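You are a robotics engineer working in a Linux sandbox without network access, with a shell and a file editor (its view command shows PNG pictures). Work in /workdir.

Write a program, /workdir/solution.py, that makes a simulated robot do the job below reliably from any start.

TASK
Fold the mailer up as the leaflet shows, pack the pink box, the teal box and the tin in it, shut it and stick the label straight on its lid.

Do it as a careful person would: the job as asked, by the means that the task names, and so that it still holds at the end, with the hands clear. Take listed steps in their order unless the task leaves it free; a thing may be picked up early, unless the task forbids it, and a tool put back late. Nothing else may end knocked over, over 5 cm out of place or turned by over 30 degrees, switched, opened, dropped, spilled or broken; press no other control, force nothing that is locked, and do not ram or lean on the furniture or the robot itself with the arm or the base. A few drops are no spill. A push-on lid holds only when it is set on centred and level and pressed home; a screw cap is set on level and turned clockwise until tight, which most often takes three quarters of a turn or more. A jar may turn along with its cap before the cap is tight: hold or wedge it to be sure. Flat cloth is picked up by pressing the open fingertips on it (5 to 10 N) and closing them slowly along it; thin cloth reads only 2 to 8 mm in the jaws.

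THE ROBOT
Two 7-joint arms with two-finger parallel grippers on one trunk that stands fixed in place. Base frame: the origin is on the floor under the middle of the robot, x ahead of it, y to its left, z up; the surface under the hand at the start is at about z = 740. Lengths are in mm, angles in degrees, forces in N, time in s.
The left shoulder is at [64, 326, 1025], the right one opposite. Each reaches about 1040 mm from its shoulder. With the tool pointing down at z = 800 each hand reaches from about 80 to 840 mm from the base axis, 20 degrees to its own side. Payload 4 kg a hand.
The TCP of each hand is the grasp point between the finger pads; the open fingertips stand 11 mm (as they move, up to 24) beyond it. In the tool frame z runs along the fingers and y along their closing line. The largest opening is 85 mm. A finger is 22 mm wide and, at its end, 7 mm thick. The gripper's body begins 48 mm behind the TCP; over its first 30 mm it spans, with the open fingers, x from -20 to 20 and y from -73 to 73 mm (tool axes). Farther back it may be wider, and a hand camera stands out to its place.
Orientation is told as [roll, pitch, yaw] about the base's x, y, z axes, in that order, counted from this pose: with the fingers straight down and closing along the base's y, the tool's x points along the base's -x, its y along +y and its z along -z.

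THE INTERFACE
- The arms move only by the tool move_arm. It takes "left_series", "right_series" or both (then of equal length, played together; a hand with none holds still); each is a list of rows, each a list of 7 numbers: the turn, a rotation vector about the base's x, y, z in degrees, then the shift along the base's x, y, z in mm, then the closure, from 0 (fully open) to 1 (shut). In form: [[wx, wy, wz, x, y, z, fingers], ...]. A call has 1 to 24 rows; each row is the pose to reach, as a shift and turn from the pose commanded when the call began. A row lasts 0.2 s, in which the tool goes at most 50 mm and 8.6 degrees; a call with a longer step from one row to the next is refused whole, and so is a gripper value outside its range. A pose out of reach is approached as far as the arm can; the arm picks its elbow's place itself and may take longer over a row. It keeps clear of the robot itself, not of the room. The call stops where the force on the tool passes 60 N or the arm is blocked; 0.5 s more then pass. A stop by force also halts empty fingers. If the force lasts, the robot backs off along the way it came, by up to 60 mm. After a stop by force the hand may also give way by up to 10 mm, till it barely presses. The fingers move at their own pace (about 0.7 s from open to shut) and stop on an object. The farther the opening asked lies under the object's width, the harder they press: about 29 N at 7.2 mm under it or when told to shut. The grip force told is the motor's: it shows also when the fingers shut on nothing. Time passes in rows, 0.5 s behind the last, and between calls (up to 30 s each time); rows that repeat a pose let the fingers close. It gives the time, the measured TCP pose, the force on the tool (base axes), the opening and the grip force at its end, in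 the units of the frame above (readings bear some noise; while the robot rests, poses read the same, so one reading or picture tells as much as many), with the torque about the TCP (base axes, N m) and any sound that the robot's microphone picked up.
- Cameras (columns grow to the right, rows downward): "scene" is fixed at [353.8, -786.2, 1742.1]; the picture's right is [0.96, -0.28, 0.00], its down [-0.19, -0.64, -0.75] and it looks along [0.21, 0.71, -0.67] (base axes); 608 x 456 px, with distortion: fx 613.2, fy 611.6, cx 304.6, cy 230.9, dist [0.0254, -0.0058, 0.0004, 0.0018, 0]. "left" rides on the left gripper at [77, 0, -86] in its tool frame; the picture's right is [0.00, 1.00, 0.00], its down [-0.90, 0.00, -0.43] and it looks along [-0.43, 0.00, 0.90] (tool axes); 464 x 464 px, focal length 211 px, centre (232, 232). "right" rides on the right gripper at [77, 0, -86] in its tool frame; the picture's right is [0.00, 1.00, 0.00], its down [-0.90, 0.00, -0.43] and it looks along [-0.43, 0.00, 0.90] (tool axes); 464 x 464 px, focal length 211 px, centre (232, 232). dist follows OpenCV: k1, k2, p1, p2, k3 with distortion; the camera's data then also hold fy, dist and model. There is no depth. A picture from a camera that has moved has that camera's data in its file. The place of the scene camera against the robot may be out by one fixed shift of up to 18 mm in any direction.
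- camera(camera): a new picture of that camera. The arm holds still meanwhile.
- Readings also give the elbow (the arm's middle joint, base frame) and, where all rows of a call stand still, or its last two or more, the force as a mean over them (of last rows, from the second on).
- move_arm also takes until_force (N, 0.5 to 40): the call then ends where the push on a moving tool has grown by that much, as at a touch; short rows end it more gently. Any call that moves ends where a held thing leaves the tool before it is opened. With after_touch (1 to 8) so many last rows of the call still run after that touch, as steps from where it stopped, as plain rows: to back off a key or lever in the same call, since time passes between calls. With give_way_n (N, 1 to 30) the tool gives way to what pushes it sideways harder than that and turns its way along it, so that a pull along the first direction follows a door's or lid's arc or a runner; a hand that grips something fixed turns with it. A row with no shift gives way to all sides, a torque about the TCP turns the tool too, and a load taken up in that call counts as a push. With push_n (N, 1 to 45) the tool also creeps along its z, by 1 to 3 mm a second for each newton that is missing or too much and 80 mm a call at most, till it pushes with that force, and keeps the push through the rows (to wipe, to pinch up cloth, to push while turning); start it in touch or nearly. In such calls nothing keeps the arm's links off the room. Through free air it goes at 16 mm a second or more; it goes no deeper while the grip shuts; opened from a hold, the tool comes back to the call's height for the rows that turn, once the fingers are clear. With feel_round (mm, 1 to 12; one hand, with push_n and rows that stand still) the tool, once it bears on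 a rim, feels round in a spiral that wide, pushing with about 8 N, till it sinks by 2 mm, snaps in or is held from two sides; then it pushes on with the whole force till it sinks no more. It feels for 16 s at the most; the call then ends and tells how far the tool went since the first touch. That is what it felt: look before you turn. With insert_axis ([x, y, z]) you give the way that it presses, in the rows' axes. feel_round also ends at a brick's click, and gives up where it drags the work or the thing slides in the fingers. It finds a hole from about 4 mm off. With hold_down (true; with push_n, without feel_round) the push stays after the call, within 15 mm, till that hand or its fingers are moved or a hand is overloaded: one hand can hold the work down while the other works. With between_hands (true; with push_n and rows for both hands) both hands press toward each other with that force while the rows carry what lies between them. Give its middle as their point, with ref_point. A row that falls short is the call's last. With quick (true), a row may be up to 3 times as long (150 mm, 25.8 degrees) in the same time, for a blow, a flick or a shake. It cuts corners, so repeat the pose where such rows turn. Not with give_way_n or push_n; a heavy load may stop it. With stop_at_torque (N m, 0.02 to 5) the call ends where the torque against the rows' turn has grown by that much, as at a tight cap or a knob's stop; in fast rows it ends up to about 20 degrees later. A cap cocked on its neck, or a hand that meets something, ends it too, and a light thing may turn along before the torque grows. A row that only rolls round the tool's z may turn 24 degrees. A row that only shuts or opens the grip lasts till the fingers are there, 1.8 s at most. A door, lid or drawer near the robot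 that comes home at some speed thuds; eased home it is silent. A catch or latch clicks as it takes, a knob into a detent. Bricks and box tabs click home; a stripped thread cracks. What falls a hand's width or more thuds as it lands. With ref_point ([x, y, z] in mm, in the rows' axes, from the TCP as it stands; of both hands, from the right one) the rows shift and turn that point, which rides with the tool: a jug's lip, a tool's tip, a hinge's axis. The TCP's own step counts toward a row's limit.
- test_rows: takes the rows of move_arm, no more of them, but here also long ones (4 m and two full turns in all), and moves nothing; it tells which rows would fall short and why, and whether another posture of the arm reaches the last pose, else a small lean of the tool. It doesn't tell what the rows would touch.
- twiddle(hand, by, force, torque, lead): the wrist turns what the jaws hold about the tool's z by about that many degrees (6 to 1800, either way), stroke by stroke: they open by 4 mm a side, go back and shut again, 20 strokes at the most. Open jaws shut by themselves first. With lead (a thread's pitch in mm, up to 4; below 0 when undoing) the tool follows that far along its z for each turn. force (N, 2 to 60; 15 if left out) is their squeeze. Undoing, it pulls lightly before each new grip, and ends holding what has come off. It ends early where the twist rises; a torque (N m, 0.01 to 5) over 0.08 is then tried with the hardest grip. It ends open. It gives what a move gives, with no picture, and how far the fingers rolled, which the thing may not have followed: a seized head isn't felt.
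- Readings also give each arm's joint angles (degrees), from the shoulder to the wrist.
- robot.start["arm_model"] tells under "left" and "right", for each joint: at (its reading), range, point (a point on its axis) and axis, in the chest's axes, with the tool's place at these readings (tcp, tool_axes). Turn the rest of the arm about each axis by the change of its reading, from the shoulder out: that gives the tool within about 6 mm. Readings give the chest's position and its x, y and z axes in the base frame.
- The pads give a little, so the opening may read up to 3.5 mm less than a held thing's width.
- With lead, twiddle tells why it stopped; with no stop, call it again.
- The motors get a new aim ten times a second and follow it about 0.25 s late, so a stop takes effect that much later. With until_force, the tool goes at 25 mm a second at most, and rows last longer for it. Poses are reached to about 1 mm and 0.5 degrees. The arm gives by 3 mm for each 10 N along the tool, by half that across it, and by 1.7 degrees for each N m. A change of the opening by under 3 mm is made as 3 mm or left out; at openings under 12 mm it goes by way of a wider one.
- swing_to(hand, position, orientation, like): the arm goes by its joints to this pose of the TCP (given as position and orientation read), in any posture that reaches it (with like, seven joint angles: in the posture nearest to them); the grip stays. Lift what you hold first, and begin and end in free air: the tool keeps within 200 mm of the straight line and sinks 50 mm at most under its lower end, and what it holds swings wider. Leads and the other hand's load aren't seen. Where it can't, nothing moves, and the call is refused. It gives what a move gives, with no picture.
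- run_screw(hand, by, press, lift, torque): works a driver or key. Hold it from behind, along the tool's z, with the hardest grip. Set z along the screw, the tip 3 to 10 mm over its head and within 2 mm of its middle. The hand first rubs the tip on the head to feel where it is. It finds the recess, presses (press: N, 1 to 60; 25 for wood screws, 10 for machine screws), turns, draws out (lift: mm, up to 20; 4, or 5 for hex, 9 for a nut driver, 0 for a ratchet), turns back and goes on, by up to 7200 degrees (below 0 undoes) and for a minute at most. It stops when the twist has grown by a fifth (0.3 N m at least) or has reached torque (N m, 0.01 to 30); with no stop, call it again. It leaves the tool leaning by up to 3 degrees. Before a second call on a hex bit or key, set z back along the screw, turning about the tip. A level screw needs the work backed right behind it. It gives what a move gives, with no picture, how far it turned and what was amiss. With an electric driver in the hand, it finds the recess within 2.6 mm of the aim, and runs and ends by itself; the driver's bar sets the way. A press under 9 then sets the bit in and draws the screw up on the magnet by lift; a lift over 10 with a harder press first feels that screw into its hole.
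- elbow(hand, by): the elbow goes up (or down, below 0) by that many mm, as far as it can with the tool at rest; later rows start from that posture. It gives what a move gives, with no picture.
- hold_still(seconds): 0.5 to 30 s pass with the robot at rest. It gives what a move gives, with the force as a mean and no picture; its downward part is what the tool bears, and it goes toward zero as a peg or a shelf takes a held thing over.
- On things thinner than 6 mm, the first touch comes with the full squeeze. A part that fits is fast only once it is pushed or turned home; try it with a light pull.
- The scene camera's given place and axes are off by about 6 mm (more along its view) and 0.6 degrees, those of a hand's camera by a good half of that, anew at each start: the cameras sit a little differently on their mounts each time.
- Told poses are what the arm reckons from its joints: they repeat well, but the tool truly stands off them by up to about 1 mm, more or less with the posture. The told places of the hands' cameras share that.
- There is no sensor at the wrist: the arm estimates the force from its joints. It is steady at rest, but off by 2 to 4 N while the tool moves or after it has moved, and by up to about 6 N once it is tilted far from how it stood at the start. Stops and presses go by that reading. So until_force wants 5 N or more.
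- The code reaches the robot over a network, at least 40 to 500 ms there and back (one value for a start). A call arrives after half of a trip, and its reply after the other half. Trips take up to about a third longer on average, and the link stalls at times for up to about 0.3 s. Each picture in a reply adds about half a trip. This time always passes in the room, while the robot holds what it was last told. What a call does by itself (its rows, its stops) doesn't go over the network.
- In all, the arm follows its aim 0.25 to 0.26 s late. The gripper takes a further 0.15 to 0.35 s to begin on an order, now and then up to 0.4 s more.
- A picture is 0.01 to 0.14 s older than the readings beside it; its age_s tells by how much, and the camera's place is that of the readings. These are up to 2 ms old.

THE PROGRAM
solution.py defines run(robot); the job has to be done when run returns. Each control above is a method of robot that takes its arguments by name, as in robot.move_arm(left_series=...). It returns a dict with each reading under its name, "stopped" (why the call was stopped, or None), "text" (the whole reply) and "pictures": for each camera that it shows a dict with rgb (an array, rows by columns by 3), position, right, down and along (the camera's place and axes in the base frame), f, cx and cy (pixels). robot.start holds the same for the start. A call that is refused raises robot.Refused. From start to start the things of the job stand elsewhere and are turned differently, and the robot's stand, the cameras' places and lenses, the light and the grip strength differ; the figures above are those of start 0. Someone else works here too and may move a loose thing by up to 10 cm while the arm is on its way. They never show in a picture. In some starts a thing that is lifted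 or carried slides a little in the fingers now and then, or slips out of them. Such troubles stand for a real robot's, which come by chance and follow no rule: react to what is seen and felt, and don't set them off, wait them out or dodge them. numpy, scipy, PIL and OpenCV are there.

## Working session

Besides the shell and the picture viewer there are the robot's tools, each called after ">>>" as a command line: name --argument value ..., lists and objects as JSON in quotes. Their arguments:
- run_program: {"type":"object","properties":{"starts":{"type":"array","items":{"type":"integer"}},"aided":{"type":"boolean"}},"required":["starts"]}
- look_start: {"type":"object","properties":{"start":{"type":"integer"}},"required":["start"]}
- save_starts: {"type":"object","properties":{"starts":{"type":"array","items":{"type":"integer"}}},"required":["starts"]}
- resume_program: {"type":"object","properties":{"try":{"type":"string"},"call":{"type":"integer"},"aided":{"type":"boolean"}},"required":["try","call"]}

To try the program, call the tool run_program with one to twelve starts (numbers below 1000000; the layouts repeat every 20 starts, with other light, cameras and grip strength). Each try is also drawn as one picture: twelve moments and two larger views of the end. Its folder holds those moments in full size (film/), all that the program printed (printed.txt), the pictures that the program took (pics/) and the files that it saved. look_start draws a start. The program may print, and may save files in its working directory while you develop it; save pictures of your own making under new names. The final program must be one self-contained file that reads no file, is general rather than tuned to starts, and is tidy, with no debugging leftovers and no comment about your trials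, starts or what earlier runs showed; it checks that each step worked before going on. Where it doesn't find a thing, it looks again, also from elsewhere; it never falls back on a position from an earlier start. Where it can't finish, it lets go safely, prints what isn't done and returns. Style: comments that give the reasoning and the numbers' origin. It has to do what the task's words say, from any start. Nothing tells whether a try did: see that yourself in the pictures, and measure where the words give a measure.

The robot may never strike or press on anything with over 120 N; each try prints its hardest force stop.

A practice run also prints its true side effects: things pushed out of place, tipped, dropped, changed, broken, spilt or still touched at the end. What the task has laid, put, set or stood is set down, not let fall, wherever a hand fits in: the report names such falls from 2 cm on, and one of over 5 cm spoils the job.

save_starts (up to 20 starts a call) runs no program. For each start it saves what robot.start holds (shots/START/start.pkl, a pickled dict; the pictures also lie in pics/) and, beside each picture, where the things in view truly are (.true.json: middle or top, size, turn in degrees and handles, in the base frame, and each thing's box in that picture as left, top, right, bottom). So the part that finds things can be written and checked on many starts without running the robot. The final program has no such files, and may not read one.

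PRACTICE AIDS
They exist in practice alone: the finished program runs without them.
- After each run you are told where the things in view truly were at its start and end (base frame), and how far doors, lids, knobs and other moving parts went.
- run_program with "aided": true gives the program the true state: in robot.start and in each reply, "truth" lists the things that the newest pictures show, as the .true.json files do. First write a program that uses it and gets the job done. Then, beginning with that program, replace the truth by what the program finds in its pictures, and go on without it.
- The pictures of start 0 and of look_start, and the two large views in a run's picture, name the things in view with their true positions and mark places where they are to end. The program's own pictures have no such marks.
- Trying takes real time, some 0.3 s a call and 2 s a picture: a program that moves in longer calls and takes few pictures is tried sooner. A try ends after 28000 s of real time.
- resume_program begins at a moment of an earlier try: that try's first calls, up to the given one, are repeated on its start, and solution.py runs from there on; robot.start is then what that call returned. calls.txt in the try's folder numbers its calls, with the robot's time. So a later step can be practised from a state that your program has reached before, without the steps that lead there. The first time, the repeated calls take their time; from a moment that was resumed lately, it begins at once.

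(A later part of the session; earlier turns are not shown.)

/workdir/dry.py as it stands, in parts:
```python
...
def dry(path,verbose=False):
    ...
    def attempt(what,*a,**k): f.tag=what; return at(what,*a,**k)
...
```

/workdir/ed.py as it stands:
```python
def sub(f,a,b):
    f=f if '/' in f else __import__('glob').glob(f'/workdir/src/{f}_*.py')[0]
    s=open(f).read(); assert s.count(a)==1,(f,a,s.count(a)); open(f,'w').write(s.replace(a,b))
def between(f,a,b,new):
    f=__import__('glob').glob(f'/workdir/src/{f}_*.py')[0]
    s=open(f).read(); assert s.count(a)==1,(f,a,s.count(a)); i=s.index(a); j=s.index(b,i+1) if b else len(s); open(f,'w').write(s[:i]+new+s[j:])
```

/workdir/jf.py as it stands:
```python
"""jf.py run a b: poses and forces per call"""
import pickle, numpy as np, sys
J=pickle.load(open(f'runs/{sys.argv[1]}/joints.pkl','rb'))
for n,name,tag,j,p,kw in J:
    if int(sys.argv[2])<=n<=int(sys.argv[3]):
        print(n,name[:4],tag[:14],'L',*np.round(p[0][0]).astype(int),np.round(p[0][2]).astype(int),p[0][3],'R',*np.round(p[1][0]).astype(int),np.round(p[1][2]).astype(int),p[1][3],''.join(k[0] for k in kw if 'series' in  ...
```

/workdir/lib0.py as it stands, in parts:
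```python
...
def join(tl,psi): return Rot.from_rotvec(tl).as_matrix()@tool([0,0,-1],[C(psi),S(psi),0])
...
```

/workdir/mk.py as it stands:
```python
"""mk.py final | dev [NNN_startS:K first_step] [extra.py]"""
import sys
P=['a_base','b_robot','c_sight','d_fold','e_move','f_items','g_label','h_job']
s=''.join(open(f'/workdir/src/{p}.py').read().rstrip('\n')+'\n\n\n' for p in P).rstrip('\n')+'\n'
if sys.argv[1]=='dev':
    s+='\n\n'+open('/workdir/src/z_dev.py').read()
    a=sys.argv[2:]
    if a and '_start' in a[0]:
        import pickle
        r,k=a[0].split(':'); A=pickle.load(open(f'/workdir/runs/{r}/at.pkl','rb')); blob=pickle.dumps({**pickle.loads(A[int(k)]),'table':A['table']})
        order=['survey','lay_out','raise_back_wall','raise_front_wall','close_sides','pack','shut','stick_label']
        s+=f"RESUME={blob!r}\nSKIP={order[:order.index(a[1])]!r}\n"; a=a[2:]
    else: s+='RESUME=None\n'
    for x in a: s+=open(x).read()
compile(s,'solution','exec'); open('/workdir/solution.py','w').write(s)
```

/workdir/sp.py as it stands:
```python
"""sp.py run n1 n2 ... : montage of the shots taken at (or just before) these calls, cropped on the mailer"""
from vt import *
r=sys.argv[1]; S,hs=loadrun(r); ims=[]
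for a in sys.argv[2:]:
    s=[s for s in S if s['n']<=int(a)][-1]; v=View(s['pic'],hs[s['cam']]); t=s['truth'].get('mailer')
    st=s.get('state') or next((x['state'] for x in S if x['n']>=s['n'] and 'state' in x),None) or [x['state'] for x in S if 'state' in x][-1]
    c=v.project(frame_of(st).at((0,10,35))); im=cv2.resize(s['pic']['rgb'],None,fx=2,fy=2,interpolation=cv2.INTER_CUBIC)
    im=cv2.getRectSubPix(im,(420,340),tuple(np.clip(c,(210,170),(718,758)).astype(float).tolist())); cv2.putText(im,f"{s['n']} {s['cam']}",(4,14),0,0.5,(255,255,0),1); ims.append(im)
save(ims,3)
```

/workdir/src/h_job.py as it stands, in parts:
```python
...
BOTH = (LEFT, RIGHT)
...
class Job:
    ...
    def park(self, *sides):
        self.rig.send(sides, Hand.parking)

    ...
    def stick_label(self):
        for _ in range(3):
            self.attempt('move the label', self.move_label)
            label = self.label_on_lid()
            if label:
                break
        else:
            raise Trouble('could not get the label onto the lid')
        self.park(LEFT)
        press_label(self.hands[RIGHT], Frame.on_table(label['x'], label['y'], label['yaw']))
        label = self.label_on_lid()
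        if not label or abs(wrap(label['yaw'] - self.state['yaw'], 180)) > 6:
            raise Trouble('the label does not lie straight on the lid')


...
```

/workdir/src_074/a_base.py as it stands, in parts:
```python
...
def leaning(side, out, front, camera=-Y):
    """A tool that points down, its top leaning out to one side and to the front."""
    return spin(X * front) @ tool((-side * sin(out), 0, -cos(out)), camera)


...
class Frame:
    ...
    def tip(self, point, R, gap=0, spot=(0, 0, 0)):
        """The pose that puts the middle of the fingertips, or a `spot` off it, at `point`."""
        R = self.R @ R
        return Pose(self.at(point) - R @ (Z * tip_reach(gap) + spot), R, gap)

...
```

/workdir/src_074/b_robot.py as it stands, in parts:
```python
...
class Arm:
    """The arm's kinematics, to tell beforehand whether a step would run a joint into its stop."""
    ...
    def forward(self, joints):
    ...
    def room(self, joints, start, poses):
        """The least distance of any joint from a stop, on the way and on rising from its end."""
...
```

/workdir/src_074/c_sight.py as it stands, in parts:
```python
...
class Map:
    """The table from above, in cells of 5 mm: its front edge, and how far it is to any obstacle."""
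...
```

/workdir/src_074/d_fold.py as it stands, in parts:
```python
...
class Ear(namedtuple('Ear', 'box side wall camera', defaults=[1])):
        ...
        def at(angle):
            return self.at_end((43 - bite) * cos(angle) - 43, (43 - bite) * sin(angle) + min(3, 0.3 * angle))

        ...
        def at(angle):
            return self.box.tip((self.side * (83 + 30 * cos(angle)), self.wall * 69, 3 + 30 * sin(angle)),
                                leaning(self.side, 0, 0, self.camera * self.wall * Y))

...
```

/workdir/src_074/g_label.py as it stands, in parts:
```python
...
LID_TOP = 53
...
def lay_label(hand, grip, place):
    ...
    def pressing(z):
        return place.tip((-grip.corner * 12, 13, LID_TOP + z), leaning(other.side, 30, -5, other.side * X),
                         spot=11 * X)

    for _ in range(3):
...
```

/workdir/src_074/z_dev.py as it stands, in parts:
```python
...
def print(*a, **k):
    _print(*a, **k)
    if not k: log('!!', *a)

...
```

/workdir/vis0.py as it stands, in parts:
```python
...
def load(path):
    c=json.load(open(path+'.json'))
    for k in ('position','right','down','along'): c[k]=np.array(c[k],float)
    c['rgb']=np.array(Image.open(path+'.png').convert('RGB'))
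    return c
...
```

```bash
cd /workdir && cat > t21.py <<'E'
from vt import *
def segs(arm,q):
    p,R,pts,ax=arm.forward(np.array(q)); P=[pts[1],pts[3],p-R[:,2]*310,p-R[:,2]*90]
    return np.vstack([np.linspace(a,b,20) for a,b in zip(P,P[1:])]),pts[3]
for r,a0,b0 in (('runs/075_start103',332,347),('runs/075_start105',321,336),('runs/074_start101',333,346)):
    J=pickle.load(open(r+'/joints.pkl','rb')); A=pickle.load(open(r+'/at.pkl','rb')); st=pickle.loads(A[max(k for k in A if k!='table')])['start']
    arms=[Arm(st,n) for n in ('left','right')]
    for n,name,tag,j,p,kw in J:
        if a0<=n<=b0:
            (a,ca),(b,cb)=[segs(x,q) for x,q in zip(arms,j)]
            D=np.linalg.norm(a[:52,None]-b[None,:52],axis=2); print(r[-3:],n,round(D.min()),ca.round(),np.round(j[0]).astype(int),''.join(k[0] for k in kw if 'series' in k))
E
python3 t21.py; python3 sp.py 075_start111 311 320 323
```

```text
103 332 507 [ 167.  331. 1432.] [  3  15   9  91  -3  75 -86] r
103 333 255 [ 167.  331. 1432.] [  2  15   9  91  -3  75 -86] r
103 334 234 [ 394.  375. 1276.] [ -6  54 -59  74  45  76  36] l
103 336 141 [ 335.  112. 1257.] [ 40  56  57  76 -74  86 -70] l
103 337 127 [ 335.  112. 1257.] [ 40  56  57  76 -74  86 -70] r
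103 338 103 [ 351.  100. 1223.] [ 40  61  55  79 -78  83 -65] l
103 339 101 [ 354.  100. 1219.] [ 39  62  54  79 -79  82 -64] l
103 340 91 [ 354.  100. 1219.] [ 39  62  54  79 -79  82 -64] r
103 341 91 [ 354.  100. 1219.] [ 39  62  54  79 -79  82 -64] r
103 342 92 [ 353.  100. 1221.] [ 39  62  54  79 -79  82 -64] l
103 343 111 [ 350.  117. 1243.] [ 38  58  56  78 -76  86 -65] l
103 344 144 [ 322.  137. 1291.] [ 38  50  60  70 -70  94 -75] l
103 345 145 [ 323.  137. 1291.] [ 38  50  60  70 -70  94 -75] r
103 346 115 [ 323.  137. 1291.] [ 38  50  60  70 -70  94 -75] r
103 347 87 [ 323.  137. 1291.] [ 38  50  60  70 -70  94 -75] r
105 321 503 [ 170.  320. 1431.] [  8  15  17  91  -4  75 -85] r
105 322 502 [ 170.  320. 1431.] [  8  15  17  91  -4  75 -85] r
105 323 483 [ 170.  320. 1431.] [  8  15  17  91  -4  75 -85] r
105 324 252 [ 170.  320. 1431.] [  8  15  17  91  -4  75 -85] r
105 325 231 [ 404.  340. 1268.] [  0  56 -58  70  46  78  31] l
105 327 132 [ 319.   94. 1258.] [ 44  56  55  75 -74  83 -76] l
105 328 112 [ 319.   94. 1258.] [ 44  56  55  75 -74  83 -76] r
105 329 97 [ 335.   84. 1227.] [ 43  61  53  77 -78  79 -71] l
105 330 96 [ 338.   84. 1222.] [ 43  61  52  78 -79  78 -70] l
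105 331 87 [ 338.   84. 1222.] [ 43  61  52  78 -79  78 -70] r
105 332 89 [ 338.   84. 1222.] [ 43  61  52  78 -79  78 -70] r
105 333 102 [ 319.   94. 1258.] [ 44  56  55  75 -74  83 -76] l
105 334 173 [ 362.  289. 1315.] [  9  47 -33  70  25  69  44] l
105 336 100 [ 363.  287. 1313.] [  9  47 -32  70  25  70  44] r
101 333 510 [ 168.  326. 1431.] [  5  15  12  91  -3  75 -85] r
101 334 277 [ 168.  326. 1431.] [  5  15  12  91  -3  75 -85] r
101 335 257 [ 400.  349. 1271.] [ -2  55 -60  72  46  77  32] l
101 337 168 [ 319.  119. 1281.] [ 40  52  47  76 -68  78 -76] l
101 338 167 [ 320.  120. 1280.] [ 40  52  46  76 -68  78 -75] r
101 339 143 [ 339.  110. 1250.] [ 39  57  44  79 -72  74 -70] l
101 340 141 [ 342.  109. 1245.] [ 39  58  44  80 -73  73 -69] l
101 341 124 [ 342.  109. 1245.] [ 39  58  44  80 -73  73 -69] r
101 342 110 [ 342.  109. 1245.] [ 39  58  44  80 -73  73 -69] r
101 343 133 [ 319.  119. 1281.] [ 40  52  47  76 -68  78 -75] l
101 344 185 [ 356.  291. 1322.] [  9  46 -32  73  24  68  46] l
101 346 382 [ 218.  418. 1405.] [-27  26 -51  98   7  47  65] lr
```

View /workdir/v/m1.png

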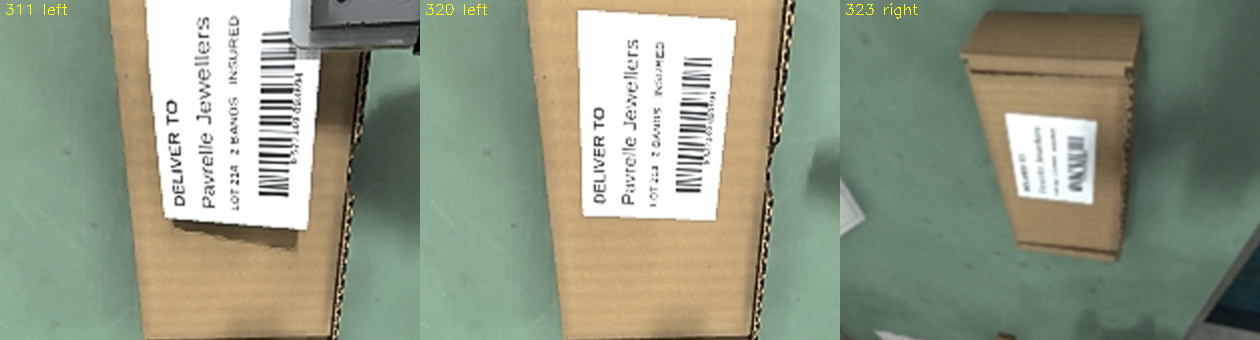

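```bash
cd /workdir && cat > e1.py <<'E'
from ed import *
sub('g','''        return place.tip((-grip.corner * 12, 13, LID_TOP + z), leaning(other.side, 30, -5, other.side * X),
                         spot=11 * X)
''','''        """On one finger's outer edge; the hand leans out, its camera behind, to leave the arms room."""
        return place.tip((-grip.corner * 12, 15, LID_TOP + z), leaning(other.side, 30, 0, Y),
                         spot=other.side * 7 * Y)
''')
E
python3 e1.py; python3 mk.py dev 075_start103:290 stick_label; (python3 dry.py 0 1 3 5 6 8 2>&1 | tail -14 | cut -c1-200)
```

```text
Traceback (most recent call last):
  File "/workdir/dry.py", line 42, in <module>
    for a in sys.argv[1:]: dry(f'fix/start{a}/at.pkl',len(sys.argv)<5)
                           ~~~^^^^^^^^^^^^^^^^^^^^^^^^^^^^^^^^^^^^^^^^
  File "/workdir/dry.py", line 32, in dry
    for n in ('lay_out','raise_back_wall','raise_front_wall','close_sides','pack','shut','stick_label'): getattr(job,n)()
                                                                                                         ~~~~~~~~~~~~~~^^
  File "src", line 1663, in lay_out
  File "src", line 1644, in bring_to
  File "src", line 1634, in clear
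  File "src", line 1618, in move_aside
  File "src", line 1544, in item_solids
  File "src", line 602, in <lambda>
KeyError: 'tipped'
```

>>> resume_program --try "075_start103" --call 290 --aided true

```text
start 103: the program ran to its end; ended at 979 s after 63 calls; force stops 0; side effects: none; picture: runs/076_start103/film.png
truly, at the start (base frame, mm): mailer middle [622.0, -17.0, 741.0], turned -62.0 degrees; pink box middle [637.0, 343.0, 752.0], turned -137.0 degrees; mailer inside top [625.0, -16.0, 743.0], turned -62.0 degrees; teal box middle [595.0, 221.0, 752.0], turned 83.0 degrees; tin middle [772.0, 206.0, 750.0], turned -139.0 degrees; label middle [684.0, -298.0, 816.0], turned -76.0 degrees; mailer left inner wall middle [539.0, 135.0, 741.0], turned to 0.0 degrees (shut 90.0, open 0.0); mailer left wall top middle [552.0, 111.0, 741.0], turned to -0.0 degrees (shut 90.0, open 0.0); clear hood middle [633.0, 585.0, 768.0], turned -90.0 degrees; mailer left back ear middle [633.0, 115.0, 741.0], turned to 0.0 degrees (shut 90.0, open 0.0); mailer left outer wall middle [566.0, 86.0, 741.0], turned to -0.0 degrees (shut 90.0, open 0.0); mailer front wall middle [557.0, -52.0, 741.0], turned to 0.0 degrees (shut 90.0, open 0.0); mailer right front ear middle [610.0, -150.0, 741.0], turned to -0.0 degrees (shut 90.0, open 0.0); mailer left lid wing middle [704.0, 140.0, 741.0], turned to 0.0 degrees (shut 90.0, open 0.0); rose gold name plate middle [783.0, 512.0, 760.0], turned -90.0 degrees; mailer left front ear middle [505.0, 46.0, 741.0], turned to -0.0 degrees (shut 90.0, open 0.0)
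truly, at the end (base frame, mm): mailer middle [586.0, 76.0, 741.0], turned -87.0 degrees; mailer inside top [590.0, 76.0, 743.0], turned -87.0 degrees; label middle [590.0, 57.0, 790.0], turned -86.0 degrees; mailer left wall top middle [582.0, 166.0, 790.0], turned to 91.2 degrees (shut 90.0, open 0.0); mailer left outer wall middle [582.0, 170.0, 766.0], turned to 89.4 degrees (shut 90.0, open 0.0); mailer left inner wall middle [582.0, 162.0, 767.0], turned to 87.9 degrees (shut 90.0, open 0.0); label feeder middle [733.0, -285.0, 777.0], turned -75.0 degrees; clear hood middle [633.0, 585.0, 768.0], turned -90.0 degrees; mailer lid middle [587.0, 76.0, 788.0], turned to 91.5 degrees (shut 90.0, open 0.0); mailer front wall middle [537.0, 74.0, 766.0], turned to 89.2 degrees (shut 90.0, open 0.0); mailer tuck flap middle [540.0, 74.0, 765.0], turned to 88.0 degrees (shut 90.0, open 0.0); mailer back wall middle [635.0, 79.0, 766.0], turned to 91.3 degrees (shut 90.0, open 0.0); mailer right wall top middle [591.0, -14.0, 790.0], turned to 91.6 degrees (shut 90.0, open 0.0); rose gold name plate middle [783.0, 512.0, 760.0], turned -90.0 degrees
truly, parts that move: mailer left inner wall turns from 90 (shut) to 0 (open) degrees: 0 at the start, 0 to 108.8 on the way, 87.9 at the end; mailer left wall top turns from 90 (shut) to 0 (open) degrees: -0 at the start, -0.5 to 97.7 on the way, 91.2 at the end; mailer left back ear turns from 90 (shut) to 0 (open) degrees: 0 at the start, -75.3 to 143.7 on the way, 89.4 at the end; mailer left outer wall turns from 90 (shut) to 0 (open) degrees: -0 at the start, -1.9 to 90.5 on the way, 89.4 at the end; mailer front wall turns from 90 (shut) to 0 (open) degrees: 0 at the start, -1 to 160.1 on the way, 89.2 at the end;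 mailer right front ear turns from 90 (shut) to 0 (open) degrees: -0 at the start, -76.5 to 149 on the way, 89.4 at the end; mailer left lid wing turns from 90 (shut) to 0 (open) degrees: 0 at the start, -0.8 to 172 on the way, 97.1 at the end; mailer left front ear turns from 90 (shut) to 0 (open) degrees: -0 at the start, -76.6 to 150.7 on the way, 89.4 at the end
The mailer is folded, packed, shut and labelled.
```

```bash
cd /workdir && cat runs/076_start103/log.txt | cut -c1-160; sed -i "s/for r,a0,b0 in .*/for r,a0,b0 in [(sys.argv[1],int(sys.argv[2]),int(sys.argv[3]))]:/" t21.py; python3 t21.py runs/076_start103 41 53; python3 jf.py 076_start103 42 52 | cut -c1-150; sed -n 1,45p dry.py | grep -n "items\|label" | cut -c1-220
```

```text
== stick_label () #0 t=791
move the label #0
  label #2 684,-298,-76 err -1.0,-0.4,0.5
  label grip right LabelGrip(corner=-1, skew=30, camera=1)
   swing right #5
   in hand [0.3 0.  0. ] 0.1 0.85 ('true', array([ 0., -1., 77.]), -1)
   stop #50 None ['right hand out of reach, approached as far as the arm can: row 3 (row 3: the arm would meet the other arm; short by 9.0 mm and 0.0 degrees)']
   swing right #51
  look #54 t=952 q=0.86 584,75,-87 err 0.1,0.8,-0.5  llw=105(97)
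  on lid 587,56,-87 err -0.7,1.6,-1.3 tilt 3 (array([18.2,  1.4,  0. ]), np.float64(-0.8))
  look #62 t=975 q=0.84 586,76,-87 err 1.3,0.7,-0.3  llw=105(97)
  on lid 590,57,-86 err -1.5,1.7,-1.5 tilt 3 (array([18. ,  0.4,  0. ]), np.float64(-0.2))
!! The mailer is folded, packed, shut and labelled.
end 63 979.0
103 41 229 [ 349.  296. 1329.] [  8  44 -10  80 -29  51   0] l
103 42 226 [ 349.  296. 1329.] [  8  44 -10  80 -29  51   1] r
103 43 214 [ 377.  299. 1300.] [  7  49 -11  83 -30  43   5] l
103 44 210 [ 382.  300. 1294.] [  6  50 -12  84 -31  42   6] l
103 45 180 [ 383.  300. 1293.] [  6  50 -12  84 -31  42   7] r
103 46 155 [ 383.  300. 1293.] [  6  50 -12  84 -31  42   7] r
103 47 169 [ 348.  298. 1330.] [  7  44 -10  81 -29  50   1] l
103 48 170 [ 351.  307. 1328.] [  6  44 -28  74  21  67  52] l
103 50 86 [ 356.  306. 1323.] [  6  45 -28  72  20  69  53] r
103 51 356 [ 351.  305. 1328.] [  6  44 -28  74  21  67  52] 
103 52 429 [ 210.  423. 1407.] [-30  25 -46  97   2  48  75] lr
42 move move the label L 601 50 887 [-1 -2  2] 0.0 R 547 97 813 [ 0 -1  0] 0.5 r 10
43 move move the label L 600 50 825 [ 0 -1  1] 0.0 R 548 97 814 [ 0 -1  0] 0.5 l 2
44 move move the label L 601 50 814 [-3  1 12] 0.0 R 547 97 814 [ 1 -1 -1] 0.5 l 10
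45 move move the label L 601 50 814 [-2  1 11] 0.0 R 518 116 836 [ 2 -1  0] 9.9 r 20
46 move move the label L 601 50 814 [-3  1 11] 0.0 R 495 130 849 [ 0 -2  0] 0.0 r 1
47 move move the label L 600 50 887 [0 0 1] 0.0 R 495 130 849 [ 0 -2  0] 0.0 l 2
48 move move the label L 582 132 897 [ 0 -1  1] 85.1 R 495 130 849 [ 0 -2  0] 0.0 l 9
50 move move the label L 585 133 898 [7 0 3] 85.1 R 492 130 982 [-5 -2 -1] 0.0 r 4
51 swin move the label L 582 132 897 [ 1 -1  2] 85.1 R 509 -100 1070 [-1  2  0] 0.0  0
52 move move the label L 538 204 995 [ 0 -1  1] 60.5 R 538 -55 994 [0 0 0] 60.0 lr 5
4:G=loadsrc('a_base','b_robot','c_sight','d_fold','e_move','f_items','g_label','h_job'); globals().update({k:v for k,v in G.items() if k[0]!='_'})
8:    job.state,job.items,job.label=d['state'],d['items'],d['label']; job.table=Map.__new__(Map); vars(job.table).update(d['table'])
14:    job.look=look; job.find_item=lambda n,v,z=0:job.items[n]; job.find_label=lambda v:job.label; G["seen_inside"]=lambda b,n,v:b.local(frame_of(job.items[n]).origin)[:2]
15:    G['label_in_hand']=lambda o,p:(G['from_above'](o,p,190),p)[1]; G['label_at']=lambda *a:True
16:    job.label_on_lid=lambda:dict(x=job.label_place().origin[0],y=job.label_place().origin[1],yaw=job.state['yaw'])
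19:        c0(hand,name,grip,way,*a); p=way[-1].p; job.items[name]={**job.items[name],'x':p[0],'y':p[1]}
26:        r=CL(*a); notes.append(f'label {r[0].name[0]}{tuple(r[1])}'); return r
27:    G['choose_label_grip']=cl
32:        for n in ('lay_out','raise_back_wall','raise_front_wall','close_sides','pack','shut','stick_label'): getattr(job,n)()
37:    print(st,P(job.first_place),P(job.place),f't={f.t:.0f} n={f.calls} sw={len(f.swings)} cpu={time.time()-t:.0f}','; '.join(notes),'| low',{f'{k[0][:22]}:{k[1]}':round(v) for k,v in m.items() if v<6},flush=True)
40:C0,CE,CL=G['carry_item'],G['choose_ear'],G['choose_label_grip']
```

```bash
cd /workdir && cat > e1.py <<'E'
from ed import *
sub('h','''            self.attempt('move the label', self.move_label)
''','''            self.attempt('move the label', self.move_label)
            for side in BOTH:   # one after the other: the right arm may lie under the left
                self.park(side)
''')
sub('/workdir/dry.py',"; job.table=Map.__new__(Map)","; [s.setdefault('tipped',False) for s in [*job.items.values(),job.label]]; job.table=Map.__new__(Map)")
E
python3 e1.py; python3 mk.py dev 075_start111:288 stick_label; (python3 dry.py 0 1 2 3 4 5 6 7 8 9 > v/d1.txt 2>&1 & python3 dry.py 10 11 12 13 14 15 16 17 18 19 > v/d2.txt 2>&1; wait; cat v/d1.txt v/d2.txt | cut -c1-60,130-260 | grep -v "^ " | head -24)
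```

```text
0 (518, 90) (545, 100) t=720 n=252 sw=10 cpu=6 pink>510,436;15, 1) | low {}
1 (470, 50) (565, 40) t=703 n=247 sw=6 cpu=10 pink>526,388; , 30, -1) | low {}
2 (520, 0) (565, 30) t=674 n=240 sw=4 cpu=5 pink>451,363; ti 1) | low {}
3 (538, 70) (568, 70) t=705 n=253 sw=6 cpu=6 pink>637,402; tlabel r(-1, 30, 1) | low {}
4 (470, -10) (545, 0) t=725 n=258 sw=8 cpu=6 teal>731,248; p; label r(-1, 15, 1) | low {}
5 (520, 20) (565, 20) t=723 n=253 sw=10 cpu=6 tin>475,355; p, 30, 1) | low {}
6 (518, -10) (565, -10) t=710 n=251 sw=6 cpu=6 tin>530,325;  15, 1) | low {'drag the mailer:l': 3}
7 (523, 20) (565, 20) t=720 n=256 sw=5 cpu=5 pink>752,268; t label r(-1, 15, 1) | low {}
8 (520, 30) (565, 30) t=745 n=259 sw=13 cpu=8 pink>426,367; , 0, 1) | low {}
9 (518, 30) (565, 30) t=720 n=257 sw=8 cpu=5 pink>527,362; tlabel r(-1, 15, 1) | low {}
10 (538, 30) (568, 30) t=742 n=257 sw=11 cpu=6 pink>771,354;-1, 15, 1) | low {}
11 (520, 50) (565, 50) t=693 n=241 sw=6 cpu=7 teal>540,386; }
12 (520, 50) (565, 50) t=749 n=261 sw=14 cpu=6 pink>671,388; 15, 1) | low {}
13 (518, 30) (565, 30) t=684 n=246 sw=3 cpu=6 pink>650,366; ; label r(-1, 30, -1) | low {}
14 (533, 10) (563, 10) t=661 n=236 sw=2 cpu=6 pink>752,258;  1) | low {}
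15 (523, -10) (565, -10) t=713 n=255 sw=7 cpu=6 pink>756,233 3/3; label r(-1, 15, 1) | low {}
16 (518, 0) (565, 0) t=669 n=239 sw=3 cpu=4 pink>655,335; te 15, 1) | low {}
17 (518, 30) (565, 30) t=700 n=250 sw=5 cpu=9 pink>780,339;  label r(-1, 30, -1) | low {}
18 (533, 30) (563, 30) t=667 n=235 sw=5 cpu=6 tin>675,364; e
19 (538, 30) (568, 30) t=687 n=244 sw=6 cpu=6 pink>755,300; , 1) | low {}
```

>>> resume_program --try "075_start111" --call 288 --aided true

```text
start 111: the program ran to its end; ended at 949 s after 58 calls; force stops 0; side effects: none; picture: runs/077_start111/film.png
truly, at the start (base frame, mm): mailer middle [609.0, 4.0, 741.0], turned 141.0 degrees; pink box middle [760.0, 379.0, 752.0], turned -128.0 degrees; mailer inside top [607.0, 0.0, 743.0], turned 141.0 degrees; teal box middle [728.0, 299.0, 752.0], turned -11.0 degrees; tin middle [627.0, 429.0, 750.0], turned -160.0 degrees; label middle [641.0, -356.0, 816.0], turned -55.0 degrees; mailer lid middle [517.0, -110.0, 741.0], turned to -0.0 degrees (shut 90.0, open 0.0); mailer tuck flap middle [473.0, -163.0, 741.0], turned to -0.0 degrees (shut 90.0, open 0.0); mailer left lid wing middle [593.0, -173.0, 741.0], turned to 0.0 degrees (shut 90.0, open 0.0); mailer back wall middle [563.0, -54.0, 741.0], turned to -0.0 degrees (shut 90.0, open 0.0); mailer right lid wing middle [439.0, -48.0, 741.0], turned to 0.0 degrees (shut 90.0, open 0.0); mailer left back ear middle [650.0, -123.0, 741.0], turned to 0.0 degrees (shut 90.0, open 0.0); mailer right back ear middle [478.0, 18.0, 741.0], turned to 0.0 degrees (shut 90.0, open 0.0); mailer left outer wall middle [701.0, -71.0, 741.0], turned to -0.0 degrees (shut 90.0, open 0.0); mailer right inner wall middle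 [476.0, 113.0, 741.0], turned to 0.0 degrees (shut 90.0, open 0.0); mailer left wall top middle [722.0, -89.0, 741.0], turned to 0.0 degrees (shut 90.0, open 0.0)
truly, at the end (base frame, mm): mailer middle [586.0, 46.0, 741.0], turned -84.0 degrees; mailer inside top [590.0, 46.0, 743.0], turned -84.0 degrees; label middle [592.0, 27.0, 790.0], turned -84.0 degrees; label feeder middle [684.0, -326.0, 777.0], turned -56.0 degrees; mailer left wall top middle [576.0, 136.0, 790.0], turned to 93.5 degrees (shut 90.0, open 0.0); clear hood middle [533.0, 585.0, 768.0], turned -90.0 degrees; mailer left outer wall middle [576.0, 139.0, 766.0], turned to 89.4 degrees (shut 90.0, open 0.0); rose gold name plate middle [683.0, 512.0, 760.0], turned -90.0 degrees; white gold name plate middle [683.0, 560.0, 760.0], turned -90.0 degrees; slotted strip middle [683.0, 560.0, 747.0], turned -90.0 degrees; mailer lid middle [587.0, 46.0, 788.0], turned to 91.5 degrees (shut 90.0, open 0.0); mailer right wall top middle [596.0, -44.0, 791.0], turned to 89.7 degrees (shut 90.0, open 0.0); mailer front wall middle [537.0, 41.0, 766.0], turned to 89.2 degrees (shut 90.0, open 0.0); mailer tuck flap middle [540.0, 41.0, 765.0], turned to 87.9 degrees (shut 90.0, open 0.0); yellow gold name plate middle [683.0, 608.0, 760.0], turned -90.0 degrees; mailer right outer wall middle [596.0, -47.0, 766.0], turned to 89.4 degrees (shut 90.0, open 0.0)
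truly, parts that move: mailer lid turns from 90 (shut) to 0 (open) degrees: -0 at the start, -1.6 to 91.5 on the way, 91.5 at the end; mailer tuck flap turns from 90 (shut) to 0 (open) degrees: -0 at the start, -0 to 121.3 on the way, 87.9 at the end; mailer left lid wing turns from 90 (shut) to 0 (open) degrees: 0 at the start, 0 to 172 on the way, 96.8 at the end; mailer back wall turns from 90 (shut) to 0 (open) degrees: -0 at the start, -0 to 161.8 on the way, 91.3 at the end; mailer right lid wing turns from 90 (shut) to 0 (open) degrees: 0 at the start, -0.1 to 172 on the way, 97.3 at the end; mailer left back ear turns from 90 (shut) to 0 (open) degrees: 0 at the start, -76 to 146.7 on the way, 89.4 at the end; mailer right back ear turns from 90 (shut) to 0 (open) degrees: 0 at the start, -76 to 144.3 on the way, 89.4 at the end; mailer left outer wall turns from 90 (shut) to 0 (open) degrees: -0 at the start, -0 to 90.5 on the way, 89.4 at the end
The mailer is folded, packed, shut and labelled.
```

```bash
cd /workdir && cat runs/077_start111/log.txt | cut -c1-160 && grep -n "one after the other" src/h_job.py && grep -n "outer edge" src/g_label.py && ls runs | tail -4
```

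```text
== stick_label () #0 t=782
move the label #0
  label #2 641,-356,-55 err -0.4,-1.6,-0.4
  label grip right LabelGrip(corner=1, skew=0, camera=1)
   in hand [-1.5 -1.5  0. ] -0.9 0.84 ('true', array([ 1.,  1., 77.]), 1)
  look #47 t=912 q=0.93 586,46,-84 err 1.3,0.7,-0.1  llw=108(97)
  on lid 591,27,-84 err -0.5,1.5,-0.4 tilt 3 (array([18.4,  1.3,  0. ]), np.float64(-0.3))
   swing right #50
  look #57 t=945 q=0.94 586,46,-84 err 2.4,0.6,0.1  llw=108(97)
  on lid 592,27,-84 err -1.3,1.7,-0.4 tilt 3 (array([18. ,  0.4,  0. ]), np.float64(-0.4))
!! The mailer is folded, packed, shut and labelled.
end 58 948.7
320:            for side in BOTH:   # one after the other: the right arm may lie under the left
110:        """On one finger's outer edge; the hand leans out, its camera behind, to leave the arms room."""
075_start109
075_start111
076_start103
077_start111
```

```bash
cd /workdir && python3 mk.py dev && rm -rf src_078 && cp -r src src_078 && echo built
```

```text
built
```

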